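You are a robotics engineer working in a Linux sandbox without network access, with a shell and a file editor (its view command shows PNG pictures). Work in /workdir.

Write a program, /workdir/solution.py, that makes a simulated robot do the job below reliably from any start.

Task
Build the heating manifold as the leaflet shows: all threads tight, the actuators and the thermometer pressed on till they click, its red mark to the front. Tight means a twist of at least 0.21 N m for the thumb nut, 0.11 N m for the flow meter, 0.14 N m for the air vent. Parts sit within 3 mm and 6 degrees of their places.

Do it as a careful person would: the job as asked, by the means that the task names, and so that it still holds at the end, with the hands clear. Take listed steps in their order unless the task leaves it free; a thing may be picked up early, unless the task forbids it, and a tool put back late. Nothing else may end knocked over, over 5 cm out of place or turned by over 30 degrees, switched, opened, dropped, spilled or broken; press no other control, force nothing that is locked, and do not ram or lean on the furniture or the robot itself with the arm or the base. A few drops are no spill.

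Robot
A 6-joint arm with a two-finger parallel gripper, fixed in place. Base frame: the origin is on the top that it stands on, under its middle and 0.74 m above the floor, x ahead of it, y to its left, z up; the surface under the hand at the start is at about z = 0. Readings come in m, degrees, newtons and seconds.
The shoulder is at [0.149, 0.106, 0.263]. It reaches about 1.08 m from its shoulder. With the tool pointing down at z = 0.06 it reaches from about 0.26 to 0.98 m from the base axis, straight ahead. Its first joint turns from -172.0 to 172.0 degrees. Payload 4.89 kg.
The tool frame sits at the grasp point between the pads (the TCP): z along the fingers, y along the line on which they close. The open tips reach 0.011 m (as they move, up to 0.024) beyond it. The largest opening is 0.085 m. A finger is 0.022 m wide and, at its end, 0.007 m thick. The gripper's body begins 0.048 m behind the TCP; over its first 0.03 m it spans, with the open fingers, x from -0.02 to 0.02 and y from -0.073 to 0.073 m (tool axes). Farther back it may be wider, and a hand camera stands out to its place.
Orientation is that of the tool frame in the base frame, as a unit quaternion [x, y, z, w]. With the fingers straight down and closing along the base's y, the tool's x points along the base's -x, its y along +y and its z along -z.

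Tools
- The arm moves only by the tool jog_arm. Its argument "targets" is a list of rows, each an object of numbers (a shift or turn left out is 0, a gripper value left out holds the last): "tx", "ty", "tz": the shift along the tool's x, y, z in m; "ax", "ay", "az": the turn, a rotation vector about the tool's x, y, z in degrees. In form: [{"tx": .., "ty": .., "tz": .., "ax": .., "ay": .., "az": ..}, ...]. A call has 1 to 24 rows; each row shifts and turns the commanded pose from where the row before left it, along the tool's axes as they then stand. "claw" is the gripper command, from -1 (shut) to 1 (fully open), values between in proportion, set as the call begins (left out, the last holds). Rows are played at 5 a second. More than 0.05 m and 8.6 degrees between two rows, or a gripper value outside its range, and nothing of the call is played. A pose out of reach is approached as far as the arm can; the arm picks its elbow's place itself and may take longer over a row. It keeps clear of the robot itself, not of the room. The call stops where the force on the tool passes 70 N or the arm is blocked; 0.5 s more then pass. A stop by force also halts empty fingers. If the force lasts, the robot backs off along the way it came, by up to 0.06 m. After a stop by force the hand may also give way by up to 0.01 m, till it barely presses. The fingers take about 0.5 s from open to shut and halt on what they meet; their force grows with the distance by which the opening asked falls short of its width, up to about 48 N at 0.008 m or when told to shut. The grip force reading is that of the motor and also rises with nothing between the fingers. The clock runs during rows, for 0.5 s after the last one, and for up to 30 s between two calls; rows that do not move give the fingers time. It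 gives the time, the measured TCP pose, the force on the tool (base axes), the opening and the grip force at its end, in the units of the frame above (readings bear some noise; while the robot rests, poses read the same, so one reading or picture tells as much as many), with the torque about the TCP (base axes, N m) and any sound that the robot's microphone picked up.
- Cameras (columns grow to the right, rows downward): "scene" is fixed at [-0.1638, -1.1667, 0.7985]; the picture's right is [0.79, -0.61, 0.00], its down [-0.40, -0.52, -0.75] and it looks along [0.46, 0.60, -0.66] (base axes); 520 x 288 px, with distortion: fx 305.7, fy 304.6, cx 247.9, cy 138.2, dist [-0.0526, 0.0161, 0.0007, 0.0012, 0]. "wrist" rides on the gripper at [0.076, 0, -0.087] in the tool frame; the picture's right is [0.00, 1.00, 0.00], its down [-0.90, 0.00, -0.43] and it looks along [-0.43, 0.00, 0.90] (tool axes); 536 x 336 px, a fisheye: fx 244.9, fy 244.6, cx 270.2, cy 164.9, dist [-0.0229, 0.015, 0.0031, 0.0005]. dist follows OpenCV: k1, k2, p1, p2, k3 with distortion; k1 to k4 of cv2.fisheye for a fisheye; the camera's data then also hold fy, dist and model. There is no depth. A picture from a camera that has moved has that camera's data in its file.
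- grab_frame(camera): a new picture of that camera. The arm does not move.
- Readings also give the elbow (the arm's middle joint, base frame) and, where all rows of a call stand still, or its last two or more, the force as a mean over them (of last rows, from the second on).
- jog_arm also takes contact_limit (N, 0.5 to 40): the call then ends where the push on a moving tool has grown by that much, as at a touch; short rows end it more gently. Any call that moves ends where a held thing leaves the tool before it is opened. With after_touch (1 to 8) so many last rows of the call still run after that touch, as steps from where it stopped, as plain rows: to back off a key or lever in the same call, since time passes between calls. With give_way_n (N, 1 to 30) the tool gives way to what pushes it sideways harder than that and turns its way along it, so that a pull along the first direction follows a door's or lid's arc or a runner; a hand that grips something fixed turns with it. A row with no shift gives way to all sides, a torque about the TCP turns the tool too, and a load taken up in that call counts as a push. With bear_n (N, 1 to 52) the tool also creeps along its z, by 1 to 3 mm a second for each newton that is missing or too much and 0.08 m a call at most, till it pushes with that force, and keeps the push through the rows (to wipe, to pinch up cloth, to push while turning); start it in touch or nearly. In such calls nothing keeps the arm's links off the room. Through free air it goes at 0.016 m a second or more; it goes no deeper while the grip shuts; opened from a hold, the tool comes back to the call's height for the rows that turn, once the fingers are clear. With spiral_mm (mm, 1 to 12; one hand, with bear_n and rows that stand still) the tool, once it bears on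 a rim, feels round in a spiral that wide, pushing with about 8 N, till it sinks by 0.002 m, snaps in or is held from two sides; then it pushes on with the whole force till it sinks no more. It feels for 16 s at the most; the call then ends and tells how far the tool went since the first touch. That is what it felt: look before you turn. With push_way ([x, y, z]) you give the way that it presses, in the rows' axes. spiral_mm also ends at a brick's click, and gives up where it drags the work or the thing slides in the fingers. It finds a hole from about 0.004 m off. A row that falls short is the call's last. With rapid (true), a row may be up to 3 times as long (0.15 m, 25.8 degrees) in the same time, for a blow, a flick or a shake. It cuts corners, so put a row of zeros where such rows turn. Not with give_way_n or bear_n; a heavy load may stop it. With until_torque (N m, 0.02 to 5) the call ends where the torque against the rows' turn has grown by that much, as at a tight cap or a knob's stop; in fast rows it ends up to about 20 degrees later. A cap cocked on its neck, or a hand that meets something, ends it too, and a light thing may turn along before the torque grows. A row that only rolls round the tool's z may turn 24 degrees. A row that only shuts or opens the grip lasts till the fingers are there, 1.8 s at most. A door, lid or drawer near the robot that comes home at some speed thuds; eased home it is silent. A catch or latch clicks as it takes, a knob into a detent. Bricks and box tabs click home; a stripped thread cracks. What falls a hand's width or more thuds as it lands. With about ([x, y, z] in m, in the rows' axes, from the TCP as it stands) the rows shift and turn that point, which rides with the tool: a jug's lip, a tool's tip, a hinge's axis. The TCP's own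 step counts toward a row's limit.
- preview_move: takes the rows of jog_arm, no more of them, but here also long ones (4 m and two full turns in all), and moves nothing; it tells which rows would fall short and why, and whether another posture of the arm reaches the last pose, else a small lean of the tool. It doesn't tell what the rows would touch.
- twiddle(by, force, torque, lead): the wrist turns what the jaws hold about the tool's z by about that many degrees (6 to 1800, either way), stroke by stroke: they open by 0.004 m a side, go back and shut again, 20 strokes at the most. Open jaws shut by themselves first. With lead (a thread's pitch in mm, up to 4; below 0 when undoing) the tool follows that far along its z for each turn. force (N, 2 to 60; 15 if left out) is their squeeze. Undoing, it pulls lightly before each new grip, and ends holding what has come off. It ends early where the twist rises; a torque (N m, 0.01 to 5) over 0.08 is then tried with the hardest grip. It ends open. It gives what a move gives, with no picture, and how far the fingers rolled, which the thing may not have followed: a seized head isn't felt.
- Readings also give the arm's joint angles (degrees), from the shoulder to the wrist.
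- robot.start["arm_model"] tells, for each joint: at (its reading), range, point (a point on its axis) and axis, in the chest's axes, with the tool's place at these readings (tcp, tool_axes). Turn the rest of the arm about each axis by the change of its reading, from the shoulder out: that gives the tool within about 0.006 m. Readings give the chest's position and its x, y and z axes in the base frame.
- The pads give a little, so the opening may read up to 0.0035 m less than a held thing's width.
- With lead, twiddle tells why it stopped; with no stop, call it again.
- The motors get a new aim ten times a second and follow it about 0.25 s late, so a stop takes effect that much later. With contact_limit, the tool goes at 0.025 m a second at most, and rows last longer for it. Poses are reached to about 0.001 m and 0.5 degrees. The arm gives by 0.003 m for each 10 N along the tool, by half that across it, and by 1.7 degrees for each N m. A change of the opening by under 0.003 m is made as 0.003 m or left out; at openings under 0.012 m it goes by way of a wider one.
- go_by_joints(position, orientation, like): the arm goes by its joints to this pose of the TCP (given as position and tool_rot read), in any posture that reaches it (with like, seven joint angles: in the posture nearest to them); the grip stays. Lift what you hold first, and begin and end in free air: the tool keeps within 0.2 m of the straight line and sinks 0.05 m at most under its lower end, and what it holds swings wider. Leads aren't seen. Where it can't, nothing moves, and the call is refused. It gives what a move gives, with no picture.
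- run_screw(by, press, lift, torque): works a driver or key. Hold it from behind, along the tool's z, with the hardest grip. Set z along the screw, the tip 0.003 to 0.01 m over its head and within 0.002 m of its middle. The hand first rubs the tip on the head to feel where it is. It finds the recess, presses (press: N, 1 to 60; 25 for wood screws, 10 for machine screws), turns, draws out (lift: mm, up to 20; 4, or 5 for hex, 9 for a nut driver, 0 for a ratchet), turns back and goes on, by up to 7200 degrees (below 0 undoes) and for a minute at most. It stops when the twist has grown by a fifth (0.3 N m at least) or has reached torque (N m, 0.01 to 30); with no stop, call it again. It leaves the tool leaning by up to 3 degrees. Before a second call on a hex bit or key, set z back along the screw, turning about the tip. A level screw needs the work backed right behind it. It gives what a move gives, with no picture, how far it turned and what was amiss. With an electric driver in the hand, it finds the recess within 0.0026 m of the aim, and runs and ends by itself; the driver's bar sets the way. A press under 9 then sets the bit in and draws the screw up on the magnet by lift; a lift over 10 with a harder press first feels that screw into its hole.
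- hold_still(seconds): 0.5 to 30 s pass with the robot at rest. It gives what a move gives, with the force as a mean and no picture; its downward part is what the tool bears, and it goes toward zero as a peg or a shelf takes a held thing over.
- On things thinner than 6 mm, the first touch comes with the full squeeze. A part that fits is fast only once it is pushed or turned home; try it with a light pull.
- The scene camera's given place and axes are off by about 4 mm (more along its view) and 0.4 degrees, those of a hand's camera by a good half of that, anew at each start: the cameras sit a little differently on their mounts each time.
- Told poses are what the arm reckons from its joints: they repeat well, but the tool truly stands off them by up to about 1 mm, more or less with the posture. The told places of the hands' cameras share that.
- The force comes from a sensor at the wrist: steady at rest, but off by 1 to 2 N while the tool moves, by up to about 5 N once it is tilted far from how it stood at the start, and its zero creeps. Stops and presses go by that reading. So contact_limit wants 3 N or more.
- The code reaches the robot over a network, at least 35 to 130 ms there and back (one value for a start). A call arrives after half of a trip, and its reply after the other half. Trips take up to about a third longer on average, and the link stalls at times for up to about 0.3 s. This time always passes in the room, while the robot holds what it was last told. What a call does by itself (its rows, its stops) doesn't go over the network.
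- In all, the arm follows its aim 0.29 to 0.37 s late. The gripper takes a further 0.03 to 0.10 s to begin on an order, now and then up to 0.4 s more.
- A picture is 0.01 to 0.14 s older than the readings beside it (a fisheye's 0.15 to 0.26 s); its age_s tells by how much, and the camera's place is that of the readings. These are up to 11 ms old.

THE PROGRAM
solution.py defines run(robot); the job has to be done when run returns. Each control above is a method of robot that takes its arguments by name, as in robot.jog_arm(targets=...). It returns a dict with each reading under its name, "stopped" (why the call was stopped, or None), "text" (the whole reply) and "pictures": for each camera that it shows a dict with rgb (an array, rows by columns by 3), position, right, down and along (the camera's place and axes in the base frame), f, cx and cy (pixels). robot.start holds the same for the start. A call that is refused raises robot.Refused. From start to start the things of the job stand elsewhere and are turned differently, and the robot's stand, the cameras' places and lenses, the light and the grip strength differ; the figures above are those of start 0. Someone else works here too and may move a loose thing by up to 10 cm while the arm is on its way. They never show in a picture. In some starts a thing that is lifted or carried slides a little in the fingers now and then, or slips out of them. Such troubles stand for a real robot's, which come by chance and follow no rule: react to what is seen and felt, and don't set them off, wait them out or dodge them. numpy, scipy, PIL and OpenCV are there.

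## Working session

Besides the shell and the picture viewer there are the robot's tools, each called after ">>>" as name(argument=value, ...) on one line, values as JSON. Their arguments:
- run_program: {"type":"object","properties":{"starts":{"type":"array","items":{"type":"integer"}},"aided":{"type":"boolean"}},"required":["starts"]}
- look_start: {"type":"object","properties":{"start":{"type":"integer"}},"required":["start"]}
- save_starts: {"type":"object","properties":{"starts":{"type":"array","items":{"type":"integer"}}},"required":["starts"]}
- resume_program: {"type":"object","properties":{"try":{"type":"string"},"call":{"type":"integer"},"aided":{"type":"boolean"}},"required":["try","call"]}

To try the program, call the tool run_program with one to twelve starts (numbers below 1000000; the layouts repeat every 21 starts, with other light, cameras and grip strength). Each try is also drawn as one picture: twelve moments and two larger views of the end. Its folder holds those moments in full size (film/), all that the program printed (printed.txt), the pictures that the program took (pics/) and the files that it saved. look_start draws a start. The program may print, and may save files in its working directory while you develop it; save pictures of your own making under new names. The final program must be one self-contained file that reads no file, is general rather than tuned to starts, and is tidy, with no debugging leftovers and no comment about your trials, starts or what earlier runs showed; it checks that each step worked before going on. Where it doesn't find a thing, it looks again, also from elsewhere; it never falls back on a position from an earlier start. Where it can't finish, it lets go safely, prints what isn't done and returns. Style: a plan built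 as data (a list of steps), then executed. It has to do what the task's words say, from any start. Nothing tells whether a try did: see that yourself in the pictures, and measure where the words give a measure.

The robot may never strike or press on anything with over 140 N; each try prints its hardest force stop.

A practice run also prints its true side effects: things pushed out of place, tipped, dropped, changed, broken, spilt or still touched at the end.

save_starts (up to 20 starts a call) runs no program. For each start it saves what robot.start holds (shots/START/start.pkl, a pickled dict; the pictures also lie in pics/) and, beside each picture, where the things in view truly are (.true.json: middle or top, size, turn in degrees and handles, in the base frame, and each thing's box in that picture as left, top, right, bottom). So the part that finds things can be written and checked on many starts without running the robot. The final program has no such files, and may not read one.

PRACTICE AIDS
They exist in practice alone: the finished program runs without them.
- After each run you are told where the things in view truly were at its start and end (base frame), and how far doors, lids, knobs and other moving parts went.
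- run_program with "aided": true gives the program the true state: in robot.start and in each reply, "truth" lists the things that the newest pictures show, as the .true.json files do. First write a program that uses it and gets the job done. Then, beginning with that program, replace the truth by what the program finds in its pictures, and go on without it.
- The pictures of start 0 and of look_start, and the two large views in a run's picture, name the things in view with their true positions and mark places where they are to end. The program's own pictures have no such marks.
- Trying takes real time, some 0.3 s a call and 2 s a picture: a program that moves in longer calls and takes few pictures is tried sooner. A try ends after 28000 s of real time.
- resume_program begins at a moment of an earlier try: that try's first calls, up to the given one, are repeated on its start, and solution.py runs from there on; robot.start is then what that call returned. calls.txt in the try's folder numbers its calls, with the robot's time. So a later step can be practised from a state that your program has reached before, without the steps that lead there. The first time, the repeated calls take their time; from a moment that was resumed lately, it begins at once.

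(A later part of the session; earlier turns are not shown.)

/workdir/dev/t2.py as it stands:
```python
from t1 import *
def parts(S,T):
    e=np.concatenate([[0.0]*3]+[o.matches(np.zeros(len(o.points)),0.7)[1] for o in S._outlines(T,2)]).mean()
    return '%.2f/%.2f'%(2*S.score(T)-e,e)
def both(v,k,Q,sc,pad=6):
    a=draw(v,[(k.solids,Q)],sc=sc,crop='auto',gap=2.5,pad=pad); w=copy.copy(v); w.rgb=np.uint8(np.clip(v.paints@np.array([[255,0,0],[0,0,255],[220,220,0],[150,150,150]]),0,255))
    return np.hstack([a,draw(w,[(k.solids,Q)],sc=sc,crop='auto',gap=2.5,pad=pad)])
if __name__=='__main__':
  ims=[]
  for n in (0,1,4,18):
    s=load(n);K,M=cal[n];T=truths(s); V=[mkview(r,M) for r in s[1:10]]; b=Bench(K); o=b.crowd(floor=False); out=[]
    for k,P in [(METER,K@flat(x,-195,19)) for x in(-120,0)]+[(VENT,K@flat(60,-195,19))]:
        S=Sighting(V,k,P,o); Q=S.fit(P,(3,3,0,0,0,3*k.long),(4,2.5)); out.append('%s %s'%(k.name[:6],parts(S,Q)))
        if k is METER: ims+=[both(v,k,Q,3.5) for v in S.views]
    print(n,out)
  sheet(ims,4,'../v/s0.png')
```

```bash
cd /workdir; cat src/60_job.py
```

```text
# ---------------------------------------------------------------- the job

LOOKOUTS = ((450, -300, 480), (300, -550, 480), (550, 50, 480), (400, 350, 480))
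SURVEYS = ((90, ((0, 420), (0, 220), (-150, -20), (-150, -300), (70, -300))),
           (180, ((100, -450), (-200, -450), (-280, -150), (0, -120), (-250, 250), (100, 400))))
HOVER = 18.0
ATTEMPTS = 10


class Job:
    def __init__(self, robot):
        self.arm, self.bench = Arm(robot), None
        self.held, self.in_hand, self.width, self.askew = None, None, None, False
        self.setbacks, self.before = Counter(), []

    # ---- getting about and looking around

    def travel(self, goal, opening=None):
        arm, bench = self.arm, self.bench
        body = Body(max(arm.opening, opening or 0), apply(self.in_hand, self.held.kind.skin[::3]) if self.held else None)
        crowd, headroom = bench.crowd(without=[self.held]), 70 + 60 * self.setbacks[Bumped]
        detours = [directly, functools.partial(by_way_of, apply(bench.kit, -40 * X))]
        if self.held and self.held.kind not in BARS:
            detours.insert(0, functools.partial(skirting, bench.plate.T))
        ways = (itertools.islice(routes(arm.aim, goal, body, crowd, detours, margin, headroom, 30 if self.held else 46), 0, None, 3) for margin in (15, 5))
        try:
            for poses in itertools.chain.from_iterable(ways):
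                if arm.can_follow(poses):
                    return arm.follow(poses, opening)
            raise NoWay("there is no clear way")
        except (NoWay, Bumped):
            bench.barred.append(goal)
            raise

    def look_at(self, point, distance, bearing, plumb=1):
        """A view of a point in a list, which is empty if the camera can't get there."""
        crowd, screens = self.bench.crowd(without=[self.held]), self.bench.supports.solids
        for T in itertools.islice(vantages(point, distance, bearing, plumb, crowd, screens), 4):
            with contextlib.suppress(NoWay):
                self.travel(T, None if self.held else 0)
                return [self.arm.look()]
        return []

    def look_around(self, point, distance):
        bearing = heading(self.arm.aim[:3, 0])
        return self.look_at(point, distance, bearing) + self.look_at(point, distance, bearing + 100)

    def find_kit(self):
        """Finds the plate from high up and measures it from close by. Returns the close views."""
        arm = self.arm
        arm.swing_to(max(arm.reply["joint angles"][0], -80))
        arm.follow(glide(arm.aim, raised(arm.aim, 400)), opening=0, rest=0)
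        for lookout in LOOKOUTS:
            arm.follow(glide(arm.aim, rolled(np.array(lookout, float), -Z, 0)))
            rough = find_plate([arm.look()])
            if rough is None or not in_reach(rolled(apply(rough, Z * 340), -Z, 0)):
                continue
            arm.follow(glide(arm.aim, rolled(apply(rough, Z * 340), -Z, -45)))
            kit = find_plate([arm.look()])
            if kit is not None and np.linalg.norm(kit[:3, 3] - rough[:3, 3]) < 40:
                break
        else:
            raise Setback("the base plate is nowhere to be seen")
        arm.follow(glide(arm.aim, rolled(apply(kit, Z * 150), -Z, -135)))
        views = [arm.look()]
        for roll in (-45, 45, 135):
            arm.roll_to(roll)
            views.append(arm.look())
        sighting = Sighting(views, PLATE, kit, Crowd(ROBOT_STAND), most=4)
        kit = max((sighting.fit(T, (8, 8, 0, 0, 0, 3), (10, 6, 3)) for T in both_ways(PLATE, [kit])), key=sighting.score)
        kit, arm.mount = calibrate(views, kit)
        arm.gains, self.bench = white_balance(views, kit), Bench(kit)
        for view in views:
            view.rebalance(arm.gains)
        return views

    def overview(self):
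        return self.look_at(self.bench.plate.middle, 290, heading(self.bench.kit[:3, 0]), plumb=3)

    def changes(self):
        """The overview taken again, showing only what has changed since the last step was done."""
        for old in self.before:
            with contextlib.suppress(NoWay):
                self.travel(old.tool, 0)
                self.arm.steer(old.tool)
                return [self.arm.look().without(old, 280)]
        return []

    def find_manifold(self):
        self.bench.relocate_manifold(self.look_at(self.bench.plate.middle, 330, heading(self.arm.aim[:3, 0])))

    def survey(self, wanted, views=()):
        """Looks over the table, and again from elsewhere, till the wanted parts are known."""
        bench = self.bench
        for bearing, spots in SURVEYS:
            bench.things = [thing for thing in bench.things if thing.seated or thing.kind not in wanted or thing.score > SURE]
            views = list(views) + sum((self.look_at(apply(bench.kit, (x, y, 20)), 330, heading(bench.kit[:3, 0]) + bearing) for x, y in spots), [])
            bench.search(views, wanted)
            if not bench.missing(wanted):
                return

    def find_again(self, step, thing, point):
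        """Looks for a part where something has changed, around a point and on its seat. If it doesn't show, it counts as missing."""
        bench, stations, changes = self.bench, self.stations(step), self.changes()

        def on_seat():
            if not bench.is_bare(thing, stations[0], changes) and bench.sits(thing, stations, views, LIKELY):
                bench.things.append(thing)
            return thing in bench.things

        def around():
            x, y = apply(inverse(bench.kit), spot)[:2]
            return bench.search(changes + views, {thing.kind: PARTS[thing.kind]}, ((x - 200, x + 200), (y - 200, y + 200)))

        first, second = (on_seat, around) if thing.seated else (around, on_seat)
        bench.things.remove(thing)
        for spot in bench.newcomer(thing.kind, changes) + [point]:
            views = self.look_around(spot, 200 + 90 * (thing.kind.long or spot is point))
            if first() or second():
                return

    # ---- taking and putting

    def placing(self, step, thing, in_hand, width, roll):
        """The cost and the tool pose for bringing a part to its halt with a given hold, or (None, None)."""
        if angle_between(in_hand[:3, 2], -Z) > step.kind.most_lean + (3 if self.held else 0):
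            return None, None
        places = [shifted(self.seat(step), Z * step.halt) @ spin for spin in spins(step.kind.symmetry)]
        return plan_placing(thing, in_hand, width, places, step.entry - step.halt + HOVER, self.bench, -60 if isinstance(step.finish, Screw) else roll)

    def cost_of_use(self, step, thing, grip):
        """What it takes to go on with a hold: setting the part in place, or else putting it down to take it anew."""
        cost = self.placing(step, thing, inverse(grip.tool), grip.width, 0)[0]
        return cost if cost is not None else next((rest[0] for rest in rests_for(thing.kind, grip.tool, grip.width)), None)

    def best_grasp(self, step, thing):
        plan = functools.partial(plan_grasp, thing, self.bench, self.arm.aim, functools.partial(self.cost_of_use, step, thing))
        return plan() or plan(step=4)

    def approach(self, step, thing):
        """Brings the open hand before a part and makes sure of how that lies. Returns the grasp, or None if there is none."""
        arm, bench, views = self.arm, self.bench, []
        for _ in range(8):
            grasp = self.best_grasp(step, thing)
            before = grasp and grasp.tool @ pose(-Z * STAND_OFF)
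            if len(views) < 2 and (grasp is None or views and thing.tilt > 4):
                views += self.look_at(thing.middle, 175, heading(arm.aim[:3, 0]) + 100 * len(views))
            elif grasp is None:
                return None
            elif views and alike(arm.aim, before, 10, 20):
                if not alike(arm.aim, before, 2, 2) or abs(arm.opening - grasp.opening) > 2:
                    arm.follow(glide(arm.aim, before), grasp.opening)
                return grasp
            else:
                with contextlib.suppress(NoWay):
                    self.travel(before, grasp.opening)
                    views.append(arm.look())
            if views and not bench.refresh(thing, views):
                views = self.look_around(thing.middle, 260)
                if not bench.refresh(thing, views):
                    self.find_again(step, thing, thing.middle)
                    raise Setback("it isn't where it was")
        return None

    def take(self, thing, grasp):
        arm, self.width, self.askew = self.arm, grasp.grip.width, False
        tips = apply(grasp.tool, Body(self.width).fingers)
        low = np.min(tips[:, 2] - self.bench.supports.tops(tips, tips[:, 2].min() + 2)) < 4
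        short = arm.advance(grasp.tool, grasp.tool[:3, 2], 8, 3 * low)
        if short < 3:
            if low or short > 1:  # the tips reach farther as they close
                arm.back_off(1)
            arm.claw(self.width - thing.kind.squeeze)
        else:
            self.bench.barred.append(grasp.tool @ pose(-Z * STAND_OFF))
        if not arm.holds(self.width):
            arm.claw(grasp.opening)
            arm.withdraw(grasp.tool @ pose(-Z * STAND_OFF))
            raise Missed("the fingers missed it")
        self.held, self.in_hand = thing, pose((inverse(arm.T) @ grasp.tool)[:3, 3] * (1, 0, 1)) @ inverse(grasp.grip.tool)
        self.lift_out((grasp.lifted - grasp.tool)[:3, 3])

    def lift_out(self, lift):
        """Lifts the held part by a shift, and feels its way farther up till it is clear of what it lay on."""
        arm, thing, crowd = self.arm, self.held, self.bench.crowd(without=[self.held])
        if not thing.seated:
            arm.follow([shifted(arm.aim, lift * share) for share in (0.2, 0.5, 1)], rest=0)
        elif arm.feel_to(shifted(arm.aim, lift), limit=12):
            self.let_go(30)
            raise Setback("it is stuck on its seat")
        thing.seated = False
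        for _ in range(4):
            if crowd.clearance(apply(arm.aim @ self.in_hand, thing.kind.skin), 2) >= 2 or arm.feel_to(shifted(arm.aim, Z * 15), 5, 20):
                break
        self.check_grip()

    def fetch(self, step):
        for thing in self.bench.loose(step.kind):
            grasp = self.approach(step, thing)
            if grasp is not None:
                return self.take(thing, grasp)
        self.bench.barred.clear()
        raise Missed("there is none that the hand can get at")

    def let_go(self, lift):
        """Opens the fingers and draws them up along the faces that they held."""
        here = self.arm.T
        self.held.T, self.held = here @ self.in_hand, None
        self.arm.claw(self.width + 8)
        self.arm.withdraw(shifted(here, lift * unit(Z - here[2, 1] * here[:3, 1])))

    def put_down(self, step):
        """Puts the held part on a free place, as upright as may be."""
        thing = self.held
        places = plan_resting(thing, self.in_hand, self.width, self.bench, self.arm.aim, functools.partial(self.cost_of_use, step, thing))
        for T in itertools.islice(places, 4):
            with contextlib.suppress(NoWay):
                self.travel(shifted(T, Z * 20))
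                self.check_grip()
                self.arm.feel_to(shifted(T, -Z * 12))
                self.let_go(30)
                if thing.tilt < 75 and 0 in thing.kind.rests and thing.kind not in BARS:
                    thing.T = self.bench.righted(thing.kind, thing.T)
                return
        raise Setback("there is no place to put it down")

    def check_grip(self):
        if not self.arm.grips():
            raise Setback("it slipped in the fingers")
        if not self.arm.holds(self.width):
            self.width, self.askew = self.arm.opening + 0.5, True

    def check_hold(self, view):
        """Corrects the part's pose in the hand from a picture."""
        self.check_grip()
        kind = self.held.kind
        T = fit_held(view, kind, view.tool @ self.in_hand, tip_reach(self.width))
        T = toward_mark(view, T) if kind is THERMOMETER else T
        if T is None:
            raise Jammed("its mark doesn't show")
        self.held.T, self.in_hand = T, inverse(view.tool) @ T

    def insert(self, step):
        """Brings the held part over its seat and down to its halt. False if that can't be done with this hold."""
        arm, depth = self.arm, step.entry - step.halt
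        for looks in range(4):
            goal = self.placing(step, self.held, self.in_hand, self.width, roll_of(arm.aim))[1]
            if goal is None or self.askew:
                return False
            hover = shifted(goal, Z * (depth + HOVER))
            if looks and alike(arm.aim, hover, 3, 5):
                break
            self.travel(hover)
            view = arm.look()
            self.check_hold(view)
            if not self.bench.track_manifold(view, self.host(step), self.held) and not looks:
                self.find_manifold()
        short, entered = arm.advance(goal, -Z, depth + 3.5, 4, self.in_hand[:3, 3]), True
        if depth < 3:  # its height doesn't tell whether it is in the hole or on the rim
            entered = arm.feel_round(4)
        elif short > 3.5:
            arm.feel_round(3)
            arm.feel_to(shifted(arm.aim, Z * (goal[2, 3] - 4 - arm.aim[2, 3])))
        self.check_grip()
        if not entered or self.askew or arm.T[2, 3] - goal[2, 3] > 3.5:
            above = shifted(arm.T, Z * (hover[2, 3] - arm.T[2, 3]))
            if entered or not arm.feel_to(above, limit=20):  # a thread that has caught holds it back
                arm.withdraw(above)
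                raise Jammed("it doesn't go in")
        self.held.T, self.held.seated = goal @ self.in_hand, True
        return True

    # ---- making fast

    def reach_down(self, point, opening, roll):
        """Comes straight down till the finger tips are at a point. Returns how far above it a touch stopped them."""
        goal = rolled(point + Z * tip_reach(opening), -Z, roll)
        self.travel(shifted(goal, Z * 35), opening)
        return self.arm.advance(goal, -Z, 14)

    def screw(self, step, thing):
        arm, (width, low, _) = self.arm, thing.kind.hold
        if self.held:
            tips = apply(inverse(self.in_hand), Z * tip_reach(self.width))
            if angle_between(self.in_hand[:3, 2], -Z) > 4 or np.linalg.norm(tips[:2]) > 2 or tips[2] > low + 3:
                self.let_go(35)
        risen = np.clip((thing.T - self.seat(step))[2, 3], 0, step.halt)
        if not self.held and self.reach_down(apply(self.seat(step), Z * (risen + low + 1)), width + 10, -60) > 3:
            arm.withdraw(shifted(arm.T, Z * 35))
            raise Loose("the fingers met something")
        self.held = None
        for _ in range(math.ceil(step.halt / step.finish.lead / 2.5) + 1):
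            text = arm.twiddle(by=900, force=15, torque=step.finish.torque, lead=step.finish.lead)["text"]
            if "stopped" in text:
                break
        arm.claw(width + 10)
        arm.withdraw(shifted(arm.T, Z * 50))
        if "rose to the torque" not in text:
            raise Loose("it doesn't come tight")

    def press(self, step, thing):
        arm = self.arm
        if self.held:
            arm.press(20)
            self.let_go(45)
        if "snap" not in arm.sounds:
            self.reach_down(apply(self.seat(step), Z * thing.kind.skin[:, 2].max()), 0, roll_of(arm.aim))
            above = shifted(arm.T, Z * 35)
            for force in step.finish.forces:
                if "snap" not in arm.sounds:
                    arm.press(force)
            arm.withdraw(above)
        if "snap" not in arm.sounds:
            raise Loose("it doesn't click")

    def confirm(self, step, thing):
        """Makes sure by eye that a part is on its seat."""
        home = min((self.seat(step) @ spin for spin in spins(step.kind.symmetry)), key=lambda T: -T[:3, 0] @ thing.T[:3, 0])
        bench, point = self.bench, home[:3, 3]
        there = bench.sits(thing, [home], [self.arm.look()], LIKELY - 0.05) or bench.sits(thing, [home], self.look_around(point, 220), LIKELY - 0.1)
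        changes = self.changes()
        if not there or bench.is_bare(thing, home, changes):
            thing.seated = True
            raise Loose("it isn't on its seat")
        thing.T, self.before = thing.T if step.kind.long else home, changes
        bench.mark_fitted(thing)

    # ---- the steps

    def host(self, step):
        return next(thing for thing in self.bench.built if thing.kind is step.host)

    def seat(self, step):
        return self.host(step).T @ step.seat

    def stations(self, step):
        """Poses of a part on its way from its halt to its seat."""
        return [shifted(self.seat(step), Z * height) for height in np.linspace(step.halt, 0, math.ceil(step.halt / 3) + 1)]

    def attempt(self, step):
        """One go at a step. False if the part had to be put down first."""
        if not self.held and not self.bench.loose(step.kind):
            self.survey({step.kind: PARTS[step.kind]})
        thing = self.held or next(iter(self.bench.loose(step.kind)), None)
        if thing is None:
            raise Missed("it is nowhere to be seen")
        if not thing.seated or self.due(Loose) or step.kind is THERMOMETER and not self.setbacks[Loose]:
            if not self.held:
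                self.fetch(step)
            thing = self.held
            if self.due(Jammed) or not self.insert(step):
                self.put_down(step)
                return False
        if isinstance(step.finish, Screw):
            self.screw(step, thing)
        elif isinstance(step.finish, Press):
            self.press(step, thing)
        elif self.held:
            self.let_go(step.entry + HOVER + 10)
        self.confirm(step, thing)
        return True

    def due(self, trouble):
        """Whether a trouble has come twice since it was last seen to, so that another way is called for."""
        twice = self.setbacks[trouble] >= 2
        if twice:
            del self.setbacks[trouble]
        return twice

    def recover(self, step, setback):
        """Takes stock after a setback."""
        arm, bench = self.arm, self.bench
        if isinstance(setback, Bumped):
            arm.feel_to(shifted(arm.aim, Z * 50), step=5, limit=15)
            self.find_manifold()
        if self.held:
            arm.follow([arm.aim] * 3)
            if arm.grips():
                return self.check_grip()
            thing, self.held = self.held, None
            point = apply(arm.T @ self.in_hand, thing.kind.middle) * (1, 1, 0)
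            arm.claw(self.width + 6)
            arm.withdraw(shifted(arm.T, Z * 25))
            self.find_again(step, thing, point)
        elif self.due(Missed):
            bench.things = [thing for thing in bench.things if thing.fitted or thing.seated]
            self.survey(PARTS)
        for thing in bench.loose(step.kind):
            if thing.seated and self.setbacks[Loose]:
                self.find_again(step, thing, thing.middle)

    def do(self, step):
        """Tries a step till it is done."""
        self.setbacks.clear()
        self.arm.sounds, self.bench.barred, upset = "", [], None
        for _ in range(ATTEMPTS):
            try:
                if upset:
                    self.recover(step, upset)
                upset, self.before = None, self.before or self.overview()
                if self.attempt(step):
                    return
            except Setback as setback:
                print(f"{step.kind.name}: {setback}")
                self.setbacks[type(setback)] += 1
                upset = setback
            if self.setbacks[Bumped] > 2:
                break
        raise Setback(f"the {step.kind.name} could not be fitted")

    def stand_clear(self, step):
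        """Sets down what is held and lifts the hand away."""
        arm = self.arm
        with contextlib.suppress(Setback):
            if self.held:
                self.put_down(step)
        with contextlib.suppress(Setback):
            if self.held:
                arm.feel_to(shifted(arm.aim, -Z * arm.aim[2, 3]), step=5)
                self.let_go(30)
        with contextlib.suppress(Setback):
            arm.follow(glide(arm.aim, shifted(arm.aim, Z * 40)))
            arm.follow(glide(arm.aim, raised(arm.aim, 260)))


def run(robot):
    job, left = Job(robot), list(PLAN)
    try:
        job.survey(PARTS, job.find_kit())
        while left:
            job.do(left[0])
            left.pop(0)
    except (Setback, OutOfTime, robot.Refused) as trouble:
        print(f"Stopped: {trouble}. Not fitted:", ", ".join(step.kind.name for step in left))
    job.stand_clear(left[0] if left else None)
```

```bash
cd /workdir; ls runs | tail -12; cat dev/st.sh dev/vw.py dev/dbg.py dev/drop.py; ls runs/030_start78; dev/st.sh 030_start78 3 220 80
```

```text
029_start69
029_start70
029_start71
029_start72
030_start73
030_start74
030_start75
030_start76
030_start77
030_start78
030_start79
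030_start80
#!/bin/sh
# st.sh run step [width] [lines]: events of one step
awk -v s=$2 '/^STEP/{on=($2==s)} on' /workdir/runs/$1/log.txt | awk '/^ #/{n=$1; if ($2=="look") l=$3; if ($0 ~ /claw|passed its limit|twiddle|press/ && $0 !~ /recover>claw|let_go>claw/) print; next} {print (/refresh|search|sits/ ? " v" l : "") $0}' | sed 's/>follow//; s/\.0\([],]\)/\1/g; s/-0\([],]\)/0\1/g; s/, /,/g; s/the commanded pose is now the measured one//; s/  */ /g; s/^SAYS [a-z ]*:/!!/; s/refresh [a-z ]*/r /; s/fetch>//' | cut -c1-${3:-130} | head -${4:-45}
from t2 import *
KIND={k.name:k for k in WANT}
class Run:
    def __init__(s,name):
        s.dir=glob.glob(f'/workdir/runs/{name}')[0]; s.recs=pickle.load(open(s.dir+'/views.pkl','rb')); s.files=sorted(glob.glob(s.dir+'/pics/*_wrist.png'),key=lambda f:int(f.split('/')[-1].split('_')[0]))[1:]; assert len(s.files)==len(s.recs),(len(s.files),len(s.recs))
    def view(s,i):
        r=s.recs[i]; p=dict(r['pic']); p['rgb']=cv2.imread(s.files[i])[...,::-1].copy()
        m=next((q['mount'] for q in s.recs[i:] if q['kit'] is not None),r['mount'])
        if not hasattr(s,'gains'):
            s.gains=np.ones(3); i0=next(i for i,q in enumerate(s.recs) if q['kit'] is not None); s.gains=white_balance([s.view(j) for j in range(i0-4,i0)],s.recs[i0]['kit'])
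        return View(p,m,s.gains,r['tool'],r['opening'])
    def bench(s,i):
        r=s.recs[i]; b=Bench(r['kit']); b.move_manifold(r["plate"]@inverse(b.plate.T))
        for k,T,f,h in r['things']:
            t=Thing(KIND[k],T); t.held=h; b.things.append(t); f and b.mark_fitted(t)
        return b
    def target(s,i,b):
        r=s.recs[i]; aim=apply(r['tool'],(0,0,70)); return min([t for t in b.things if t.kind is PLAN[r['step']].kind],key=lambda t:np.linalg.norm(t.middle-aim))
import re,pickle,time,sys,traceback
PATIENCE=3000
_LOG=open('log.txt','w'); _VIEWS=[]; _S={'calls':0,'job':None,'truth':[]}
_SKIP=('clock','position','tool_rot','force','moment','opening','grip_force','joint angles','elbow','joints allow','chest','mean force')
def log(*a): print(*a,file=_LOG,flush=True)
def _r(v,n=1): return np.round(np.asarray(v,float),n).tolist()
def _kit(p): return apply(inverse(_S['job'].bench.kit),p) if _S['job'] and _S['job'].bench else p
def _who(): return '>'.join(f.name for f in traceback.extract_stack() if f.filename.endswith('solution.py') and f.name in _NAMES)
_NAMES={k for c in (Job,Arm) for k in vars(c)}-{'do','attempt','_note','jog','__init__'}
_note0=Arm._note
def _n(self,reply):
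    _note0(self,reply); _S['calls']+=1
    if _S['calls']>4000: raise SystemError('too many calls')
    t=' ; '.join(l for l in reply['text'].split('\n') if not l.startswith(_SKIP+('stops so far',))).replace("the force on the tool changed by as much as was asked; the commanded pose now lies on the row's line, as far along as the tool got",'touch')
    log(' #%d t%.0f'%(_S['calls']-1,reply['clock']),_who(),_r(_kit(self.T[:3,3])),'r%.0f l%.0f'%(roll_of(self.T),angle_between(self.T[:3,2],-Z)),'F',_r(self.force,0),'w%.1f/%.0f'%(self.opening,self.squeeze),t)
    return reply
Arm._note=_n
_cf=Arm.can_follow
def _c(self,poses):
    _S['calls']+=1; some = [poses[k] for k in np.unique(np.linspace(0, len(poses) - 1, 24).round().astype(int))]
    t=self.robot.preview_move(targets=rows_through(self.aim, some))["text"]
    if "fall short" in t: log('  PREVIEW',_r(poses[-1][:3,3],0),_r(poses[-1][:3,2],2),re.sub(r'(\d+, )+','..',t)[:130])
    return "fall short" not in t
Arm.can_follow=_c
def _l(self):
    r=self.robot.grab_frame(camera='wrist'); _S['calls']+=1; _S['truth']=r.get('truth',[]); j=_S['job']; p=dict(r['pictures']['wrist']); p['rgb']=None
    _VIEWS.append(dict(who=_who(),call=_S['calls']-1,pic=p,tool=self.T,opening=self.opening,mount=self.mount,gains=self.gains,truth=_S['truth'],step=_S.get('step'),
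        kit=j.bench and j.bench.kit,plate=j.bench and j.bench.plate.T,things=j.bench and [(t.kind.name,t.T,t.fitted,t is j.held) for t in j.bench.things],in_hand=j.in_hand if j.held else None))
    log(' #%d look %d'%(_S['calls']-1,len(_VIEWS)-1),_who())
    _S['view']=View(r['pictures']['wrist'],self.mount,self.gains,self.T,self.opening); return _S['view']
Arm.look=_l
def _true(kind,T):
    mid=apply(T,(10,0,16.9) if kind in BARS else kind.middle); c=[t for t in _S['truth'] if t['name']==kind.name]
    if not c: return 'no truth'
    t=min(c,key=lambda t:np.linalg.norm(np.array(t['centre'])*1000-mid))
    return 'true-est %s tilt %.0f/%s'%(_r(np.array(t['centre'])*1000-mid),angle_between(T[:3,2],Z),t['tilt'])
def _after(cls,name,f):
    old=getattr(cls,name)
    def new(self,*a,**k):
        out=old(self,*a,**k); f(self,out,*a,**k); return out
    setattr(cls,name,new)
_after(Job,'__init__',lambda s,o,*a:_S.update(job=s))
_after(Bench,'refresh',lambda s,o,th,v:log('  refresh',th.kind.name,'%.2f'%getattr(th,'score',0),_r(_kit(th.middle),0),_true(th.kind,th.T)))
_after(Bench,'search',lambda s,o,v,w,*a,**k:log('  search',len(v),'missing',[k.name for k in s.missing(w)],' | '.join('%s %.2f %s t%.0f'%(t.kind.name[:6],getattr(t,'score',0),_r(_kit(t.middle),0),t.tilt) for t in s.things if t.kind in w and not t.fitted)))
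_after(Job,'find_kit',lambda s,o:log('  kit',_r(s.bench.kit[:3,3]),'%.2f'%heading(s.bench.kit[:3,0]),'mount',_r(s.arm.mount[:3,3]),_r(turn_of(s.arm.mount[:3,:3]),2)))
_after(Job,'take',lambda s,o,th,g:log('  took lean',g.grip.lean,'cost',g.grip.cost,'in hand',_r(s.in_hand[:3,3])))
_after(Job,'check_hold',lambda s,o,v:log('  hold',_r(s.in_hand[:3,3]),'lean %.1f'%angle_between(s.in_hand[:3,2],-Z),_true(s.held.kind,v.tool@s.in_hand)))
_after(Bench,'track_manifold',lambda s,o,v,h,held:log('  host',o,_r(_kit(h.T[:3,3]),2),'%.2f'%wrap(heading(h.T[:3,0])-heading(s.kit[:3,0])),_true(h.kind,h.T)))
def _mark(s,th):
    return ''
    if th.kind is not THERMOMETER: return ''
    M=toward_mark(_S['view'],th.T); m='mark %s'%(M if M is None else '%.1f'%wrap(180+heading(M[:3,0])-heading(s.bench.plate.T[:3,0]))); print(m); return m
_after(Job,'confirm',lambda s,o,st,th:log('  confirm %.2f'%th.score,_true(th.kind,th.T),_mark(s,th)))
_after(Bench,'newcomer',lambda s,o,k,c:log('  newcomer',[_r(_kit(p),0) for p in o]))
_after(Bench,'is_bare',lambda s,o,*a:o and log('  bare'))
_after(Bench,'sits',lambda s,o,th,*a:o or log('  sits no %.2f'%th.score))
_do=Job.do
def _d(self,step):
    _S['step']=[k for k,s in enumerate(PLAN) if s is step][0]; log('STEP',_S['step'],step.kind.name,'cpu %.0f'%time.process_time()); return _do(self,step)
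Job.do=_d
_print=print
def print(*a,**k):
    if 'file' not in k: _print('SAYS',*a,file=_LOG,flush=True); a=('[%s #%d]'%(_S.get('step'),_S['calls']),)+a
    _print(*a,**k)
_run=run
def run(robot):
    try: _run(robot)
    finally:
        pickle.dump(_VIEWS,open('views.pkl','wb')); print('cpu %.0f'%time.process_time())
# practice only: lets parts go while they are carried
DROP=dict(p=1,steps=(0,1,2,3,4,5,6,7,8,9,10,11,12,13,13,14,15,16,17,18,19),last=19,over=0.2,most=10,fails=2,seed=1,flip=0.25)
_D={'rng':None,'done':set(),'count':0}
_follow=Arm.follow
def _f(self,poses,opening=None,rest=1):
    j=_S['job']; names=[f.name for f in traceback.extract_stack()]
    if j and j.held and names[-3:-1]==['insert','travel'] and len(poses)>8 and _S['step'] in _D['steps'] and _S['step'] not in _D['done']:
        _D['done'].add(_S['step'])
        over=_D['rng'].random()<DROP['over']
        ks=[k for k in range(1,len(poses)-1) if not over or (np.abs(_kit(poses[k][:3,3])[:2])<(110,160)).all()]
        if ks and _D['rng'].random()<DROP['p']:
            k=int(_D['rng'].choice(ks)); self.jog(poses[:k])
            try: self.jog(poses[k:k+2],j.width+14)
            except Setback: pass
            log('DROPPED',j.held.kind.name,k,len(poses),_r(_kit(self.T[:3,3]),0)); _D['n']=_S['step']
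            self.claw(j.width-j.held.kind.squeeze); raise Setback('dropped')
    return _follow(self,poses,opening,rest)
Arm.follow=_f
ATTEMPTS=7
def _flip(job,step):
    th=job.bench.loose(STRAP)[0]; F=pose(STRAP.middle,turn(X*180))@pose(-STRAP.middle); old=Bench.refresh; log('STEP 30 flip'); _S['step']=3
    def lie(s,t,v):
        t.T=t.T@F; ok=old(s,t,v); t.T=t.T@F; return ok
    try:
        for _ in range(3):
            th.T=th.T@F; Bench.refresh=lie; g=job.approach(step,th); Bench.refresh=old
            if g is None: th.T=th.T@F; return
            job.take(th,g); job.put_down(step); th.T=th.T@F
            if g.grip.lean==120: th.T=th.T@F; return
    except Setback as e: log('flip failed',e)
    finally: Bench.refresh=old
def _run(robot):
    _D['rng']=np.random.default_rng(int(robot.start['pictures']['wrist']['rgb'].sum())+DROP['seed'])
    _D['steps']=_D['rng'].permutation(DROP['steps'])[:DROP['most']].tolist()
    job=Job(robot); job.survey(PARTS,job.find_kit()); failed=set(); out=[]
    job.arm.deadline=3000
    try:
      for k,step in enumerate(PLAN[:min(DROP['last'],max(_D['steps']))+1]):
        if {4:2,5:3,9:6,10:7,11:8,17:14,18:15,19:16}.get(k) in failed or failed&{0,1} or len(failed)>=DROP['fails']: continue
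        try:
            if k==3 and _D['rng'].random()<DROP['flip']: _flip(job,step); out.append('flip')
            job.do(step); ok=True
        except (Setback,robot.Refused) as e:
            ok=False; failed.add(k); log('FAILED',k,e); job.stand_clear(step)
        if _D.get('n')==k or not ok: out.append('%d%s%s'%(k,'d'*(_D.get('n')==k),'+' if ok else '-FAIL'))
    except OutOfTime: out.append('time')
    job.stand_clear(None); _print(' '.join(out))
_p2=print
def print(*a,**k):
    if 'file' in k: return _print(*a,**k)
    _print('SAYS',*a,file=_LOG,flush=True)
calls.txt
film
film.png
log.txt
pics
printed.txt
solution.py
views.pkl
STEP 3 clamp strap cpu 133
 #252 t472 approach>travel [310.4,540,101.7] r-14 l58 F [-2,-1,2] w38.0/0 the wrist leant on something,up to 107 N ; hardest press of base,trunk or arm so far: 95 N ; stopped in row 6: the force on the tool passed its li
!! the arm stopped in row 6: the force on the tool passed its limit at 70 N (the readings are from after the stop); 
 #253 t474 recover>feel_to [310,539.5,146.9] r-14 l58 F [-1,-1,-1] w38.0/0 the wrist leant on something,up to 55 N ; hardest press of base,trunk or arm so far: 95 N ; stopped in row 11: the arm was blocked; 
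 #255 t475 recover>find_manifold>look_at>travel [308.9,539.4,143.3] r-14 l58 F [-2,-1,2] w0.0/41 the wrist leant on something,up to 45 N ; hardest press of base,trunk or arm so far: 95 N ; stopped in row 1: the arm was b
!! the arm stopped in row 1: the arm was blocked; 
 #256 t478 recover>feel_to [308.3,540.4,193.7] r-14 l58 F [-3,-1,1] w0.0/41 hardest press of base,trunk or arm so far: 95 N
 #258 t483 recover>find_manifold>look_at>travel [-39.2,-16.6,275.9] r-104 l0 F [0,1,0] w0.0/41 hardest press of base,trunk or arm so far: 95 N
 #261 t498 approach>travel [226.7,499.8,71.4] r-48 l0 F [0,0,0] w38.0/0 hardest press of base,trunk or arm so far: 95 N
 v51 r 0.82 [226,499,6] true-est [0.5,0.1,0.7] tilt 180/180
 #264 t502 approach>look_at>travel [218.3,509.9,82.6] r-147 l0 F [0,-1,0] w0.0/41 hardest press of base,trunk or arm so far: 95 N
 v52 r 0.79 [226,499,7] true-est [0.5,0,0.4] tilt 177/180
 #267 t507 approach>travel [224.8,503.8,71.2] r-47 l3 F [0,1,1] w38.0/0 hardest press of base,trunk or arm so far: 95 N
 v53 r 0.83 [226,499,6] true-est [0.5,0,0.7] tilt 180/180
 #269 t509 approach [226.8,500.6,71.1] r-48 l0 F [0,0,0] w38.0/0 hardest press of base,trunk or arm so far: 95 N
 #270 t511 take>advance>feel_to [226.3,499.9,40.6] r-48 l0 F [0,0,1] w38.0/0 hardest press of base,trunk or arm so far: 95 N
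 #271 t512 take>advance>feel_to [226.5,498.6,37.8] r-48 l0 F [0,0,1] w38.0/0 hardest press of base,trunk or arm so far: 95 N
 #272 t514 take>advance>feel_to [226.1,499.7,35.1] r-49 l0 F [0,0,1] w38.0/0 hardest press of base,trunk or arm so far: 95 N
 #273 t516 take>advance>feel_to [226.3,499.6,23.3] r-49 l0 F [-1,1,0] w38.0/0 hardest press of base,trunk or arm so far: 95 N
 #274 t517 take>back_off [226,499.7,24.2] r-49 l0 F [0,0,0] w38.0/0 hardest press of base,trunk or arm so far: 95 N
 #275 t518 take>back_off [226.1,499.6,25.3] r-49 l0 F [0,1,0] w38.0/0 hardest press of base,trunk or arm so far: 95 N
 #276 t520 take>claw [226.1,499.6,25.3] r-49 l0 F [-1,1,0] w24.0/44 hardest press of base,trunk or arm so far: 95 N
 #277 t521 take>lift_out [226.1,499.5,44.9] r-49 l0 F [0,0,-1] w24.0/43 hardest press of base,trunk or arm so far: 95 N
 took lean 180 cost 186.0 in hand [-0.1,0,12.7]
 #279 t525 put_down>travel [249.6,475,44.9] r40 l0 F [0,1,-1] w24.0/43 hardest press of base,trunk or arm so far: 95 N
 #280 t528 put_down>feel_to [249.7,475.1,25.4] r40 l0 F [0,0,1] w24.0/43 hardest press of base,trunk or arm so far: 95 N ; stopped in row 10: touch
 #282 t530 put_down>let_go>withdraw [249.5,474.9,55.1] r40 l0 F [0,0,0] w32.4/0 hardest press of base,trunk or arm so far: 95 N
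 #284 t536 approach>travel [207.7,548.5,213.7] r-80 l45 F [0,3,3] w38.4/0 hardest press of base,trunk or arm so far: 95 N
 #285 t540 approach>travel [194.1,572.3,46.5] r-117 l60 F [-2,2,4] w38.4/0 hardest press of base,trunk or arm so far: 95 N
 v54 r 0.79 [246,481,6] true-est [3.9,-6,0.7] tilt 0/180
 #288 t546 approach>travel [245.6,482,72.8] r-140 l0 F [0,0,0] w38.4/0 hardest press of base,trunk or arm so far: 95 N
 v55 r 0.79 [250,475,6] true-est [0.2,0.3,0.7] tilt 180/180
 #291 t553 approach>travel [193.9,572.6,46.2] r-117 l60 F [-1,2,4] w38.4/0 hardest press of base,trunk or arm so far: 95 N
 v56 r 0.79 [250,475,6] true-est [0.2,0.3,0.7] tilt 180/180
 #293 t556 take>advance>feel_to [207.3,549.3,30.9] r-123 l60 F [-1,2,4] w38.4/0 hardest press of base,trunk or arm so far: 95 N
 #294 t557 take>advance>feel_to [208.5,547.4,28.8] r-123 l60 F [-1,3,4] w38.4/0 hardest press of base,trunk or arm so far: 95 N
 #295 t558 take>advance>feel_to [209.3,545.3,28.9] r-124 l60 F [0,3,4] w38.4/0 hardest press of base,trunk or arm so far: 95 N
 #296 t560 take>advance>feel_to [209.3,545.2,26.8] r-125 l60 F [-1,3,3] w38.4/0 hardest press of base,trunk or arm so far: 95 N
 #297 t562 take>advance>feel_to [215,536.3,21.1] r-127 l60 F [0,4,5] w38.4/0 hardest press of base,trunk or arm so far: 95 N
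 #298 t563 take>back_off [215,536.3,22.4] r-127 l60 F [0,4,4] w38.4/0 hardest press of base,trunk or arm so far: 95 N
 #299 t564 take>claw [215,536.4,22.5] r-127 l60 F [-1,3,4] w24.0/44 hardest press of base,trunk or arm so far: 95 N
 #300 t566 take>lift_out [214.8,536.3,42.1] r-127 l60 F [-1,3,2] w24.0/44 hardest press of base,trunk or arm so far: 95 N
 took lean 120 cost 167.0 in hand [26.6,0,65.9]
 #302 t572 put_down>travel [207.8,494.9,304.2] r-128 l41 F [1,2,1] w24.0/44 hardest press of base,trunk or arm so far: 95 N
 #303 t577 put_down>travel [200.2,457.2,134] r-129 l60 F [0,0,0] w24.0/44 hardest press of base,trunk or arm so far: 95 N
 #304 t580 put_down>feel_to [200.3,457.6,114.5] r-130 l60 F [0,0,2] w24.0/44 hardest press of base,trunk or arm so far: 95 N ; stopped in row 11: touch
 #306 t583 put_down>let_go>withdraw [200.2,457.4,144.5] r-130 l60 F [1,0,1] w32.0/0 hardest press of base,trunk or arm so far: 95 N
 #308 t586 approach>travel [205,466.4,85.1] r-83 l0 F [1,0,0] w38.0/0 hardest press of base,trunk or arm so far: 95 N
 v57 r 0.82 [217,470,6] true-est [0,0.1,0.7] tilt 0/0
 #311 t588 approach>travel [216.5,470.1,72.2] r-80 l0 F [0,0,0] w38.0/0 hardest press of base,trunk or arm so far: 95 N
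 v58 r 0.81 [217,470,6] true-est [0,-0.1,0.7] tilt 0/0
 #313 t591 take>advance>feel_to [216.6,470.1,42.4] r-79 l0 F [0,0,0] w38.0/0 hardest press of base,trunk or arm so far: 95 N
 #314 t592 take>advance>feel_to [216.7,470.2,39.2] r-79 l1 F [0,1,0] w38.0/0 hardest press of base,trunk or arm so far: 95 N
 #315 t594 take>advance>feel_to [216.7,470.1,24.7] r-79 l1 F [0,1,1] w38.0/0 hardest press of base,trunk or arm so far: 95 N
 #316 t596 take>back_off [216.7,470.2,25.7] r-79 l1 F [0,1,0] w38.0/0 hardest press of base,trunk or arm so far: 95 N
 #317 t597 take>claw [216.7,470.2,25.7] r-79 l1 F [0,1,0] w24.0/41 hardest press of base,trunk or arm so far: 95 N
 #318 t598 take>lift_out [216.7,470.1,45.6] r-79 l1 F [1,0,-1] w24.0/41 hardest press of base,trunk or arm so far: 95 N
 took lean 0 cost 0.0 in hand [-0.2,0,25.6]
 #320 t604 insert>travel [156.2,30.1,216.3] r-79 l0 F [0,1,-2] w24.0/41 hardest press of base,trunk or arm so far: 95 N
 #321 t608 insert>travel [1.9,-115.9,216.4] r-79 l0 F [0,0,0] w24.0/40 hardest press of base,trunk or arm so far: 95 N
 #322 t610 insert>travel [2.2,-116.4,196.8] r-79 l0 F [0,0,1] w38.4/0 heard: thud ; hardest press of base,trunk or arm so far: 95 N
DROPPED clamp strap 41 46 [2,-116,197]
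 #323 t611 insert>travel>claw [2.2,-116.4,196.6] r-79 l0 F [0,0,1] w15.2/0 hardest press of base,trunk or arm so far: 95 N
!! dropped
 #324 t613 recover [2.2,-116.4,196.6] r-79 l0 F [0,0,1] w15.2/0 hardest press of base,trunk or arm so far: 95 N
 #326 t616 recover>withdraw [5.2,-116.8,222] r-79 l1 F [0,1,0] w30.4/0 hardest press of base,trunk or arm so far: 95 N
 #327 t617 recover>withdraw>steer [2.1,-116.6,221.7] r-79 l0 F [0,0,0] w30.4/0 hardest press of base,trunk or arm so far: 95 N
 #329 t622 recover>find_again>changes>travel [-47.3,-23.6,233.2] r57 l24 F [1,1,1] w0.0/38 hardest press of base,trunk or arm so far: 95 N
 #330 t624 recover>find_again>changes>steer [-47,-22.5,233.1] r57 l25 F [1,1,1] w0.0/38 hardest press of base,trunk or arm so far: 95 N
 newcomer [[27,-117,68]]
 #333 t626 recover>find_again>look_around>look_at>travel [52.1,-102.4,251.4] r75 l0 F [0,1,0] w0.0/38 hardest press of base,trunk or arm so far: 95 N
 #336 t630 recover>find_again>look_around>look_at>travel [8,-95.1,251.5] r-28 l0 F [1,1,0] w0.0/38 hardest press of base,trunk or arm so far: 95 N
 v61 search 3 missing [] clamp 0.67 [-2,-105,100] t16
 #339 t638 approach>travel [4.6,-101,167.9] r108 l4 F [0,1,1] w38.0/0 hardest press of base,trunk or arm so far: 95 N
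 v62 r 0.62 [10,-114,96] true-est [-9.8,-0.8,-19.8] tilt 7/0
 #342 t643 approach>look_at>travel [11.7,-126.1,172.1] r7 l0 F [0,1,0] w0.0/41 hardest press of base,trunk or arm so far: 95 N
 v63 r 0.56 [4,-105,98] true-est [-3.9,-10.2,-22.1] tilt 18/0
 #345 t648 approach>travel [-2.4,-114.1,170] r110 l10 F [0,0,0] w38.0/0 hardest press of base,trunk or arm so far: 95 N
 v64 r 0.50 [4,-106,96] true-est [-4,-9.3,-19.9] tilt 19/0
 #347 t651 approach [0.9,-114.9,170] r112 l9 F [0,1,0] w38.0/0 hardest press of base,trunk or arm so far: 95 N
```

View /workdir/start0/pics/000_scene.png

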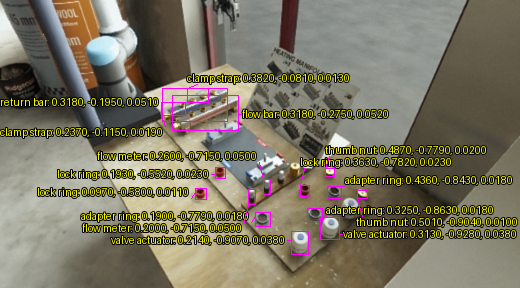

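```bash
cd /workdir; awk '/^STEP/{on=($2==3)} on' runs/030_start78/log.txt | head -14 | cut -c1-330; grep -n "kit" runs/030_start78/log.txt | head -2; grep -n "^ *25[0-6] " runs/030_start78/calls.txt | cut -c1-400; ls runs/030_start78/film; cat runs/030_start78/printed.txt | tail -5
```

```text
STEP 3 clamp strap cpu 133
 #251 t470 fetch>approach>travel>follow [269.4, 472.6, 115.3] r-5 l48 F [-2.0, -1.0, 0.0] w38.0/0 
 #252 t472 fetch>approach>travel>follow [310.4, 540.0, 101.7] r-14 l58 F [-2.0, -1.0, 2.0] w38.0/0 the wrist leant on something, up to 107 N ; hardest press of base, trunk or arm so far: 95 N ; stopped in row 6: the force on the tool passed its limit at 70 N (the readings are from after the stop); the commanded pose is now the m
SAYS clamp strap: the arm stopped in row 6: the force on the tool passed its limit at 70 N (the readings are from after the stop); the commanded pose is now the measured one
 #253 t474 recover>feel_to [310.0, 539.5, 146.9] r-14 l58 F [-1.0, -1.0, -1.0] w38.0/0 the wrist leant on something, up to 55 N ; hardest press of base, trunk or arm so far: 95 N ; stopped in row 11: the arm was blocked; the commanded pose is now the measured one
 #255 t475 recover>find_manifold>look_at>travel>follow [308.9, 539.4, 143.3] r-14 l58 F [-2.0, -1.0, 2.0] w0.0/41 the wrist leant on something, up to 45 N ; hardest press of base, trunk or arm so far: 95 N ; stopped in row 1: the arm was blocked; the commanded pose is now the measured one
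SAYS clamp strap: the arm stopped in row 1: the arm was blocked; the commanded pose is now the measured one
 #256 t478 recover>feel_to [308.3, 540.4, 193.7] r-14 l58 F [-3.0, -1.0, 1.0] w0.0/41 hardest press of base, trunk or arm so far: 95 N
 #258 t483 recover>find_manifold>look_at>travel>follow [-39.2, -16.6, 275.9] r-104 l0 F [0.0, 1.0, 0.0] w0.0/41 hardest press of base, trunk or arm so far: 95 N
 #259 look 50 recover>find_manifold>look_at
 #261 t498 fetch>approach>travel>follow [226.7, 499.8, 71.4] r-48 l0 F [-0.0, 0.0, 0.0] w38.0/0 hardest press of base, trunk or arm so far: 95 N
 #262 look 51 fetch>approach
  refresh clamp strap 0.82 [226.0, 499.0, 6.0] true-est [0.5, 0.1, 0.7] tilt 180/180
 #264 t502 fetch>approach>look_at>travel>follow [218.3, 509.9, 82.6] r-147 l0 F [0.0, -1.0, 0.0] w0.0/41 hardest press of base, trunk or arm so far: 95 N
2: #1 t4 find_kit>swing_to>follow [326.4, -738.7, 344.8] r-110 l0 F [1.0, -0.0, -1.0] w85.2/0 
3: #2 t5 find_kit>follow [326.4, -738.9, 399.9] r-111 l0 F [0.0, 1.0, -1.0] w0.0/41 
250:250 464.4 s preview_move
251:251 470.0 s jog_arm
252:252 471.7 s jog_arm
253:253 474.5 s jog_arm
254:254 474.7 s preview_move
255:255 475.4 s jog_arm
256:256 478.5 s jog_arm
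00_0s.png
01_40s.png
02_80s.png
03_161s.png
04_236s.png
05_338s.png
06_525s.png
07_724s.png
08_994s.png
09_1213s.png
10_1422s.png
11_1596s.png
0d+ 1d+ 2d+ 3d-FAIL 4d+ 6d+ 7d+ 8-FAIL
```

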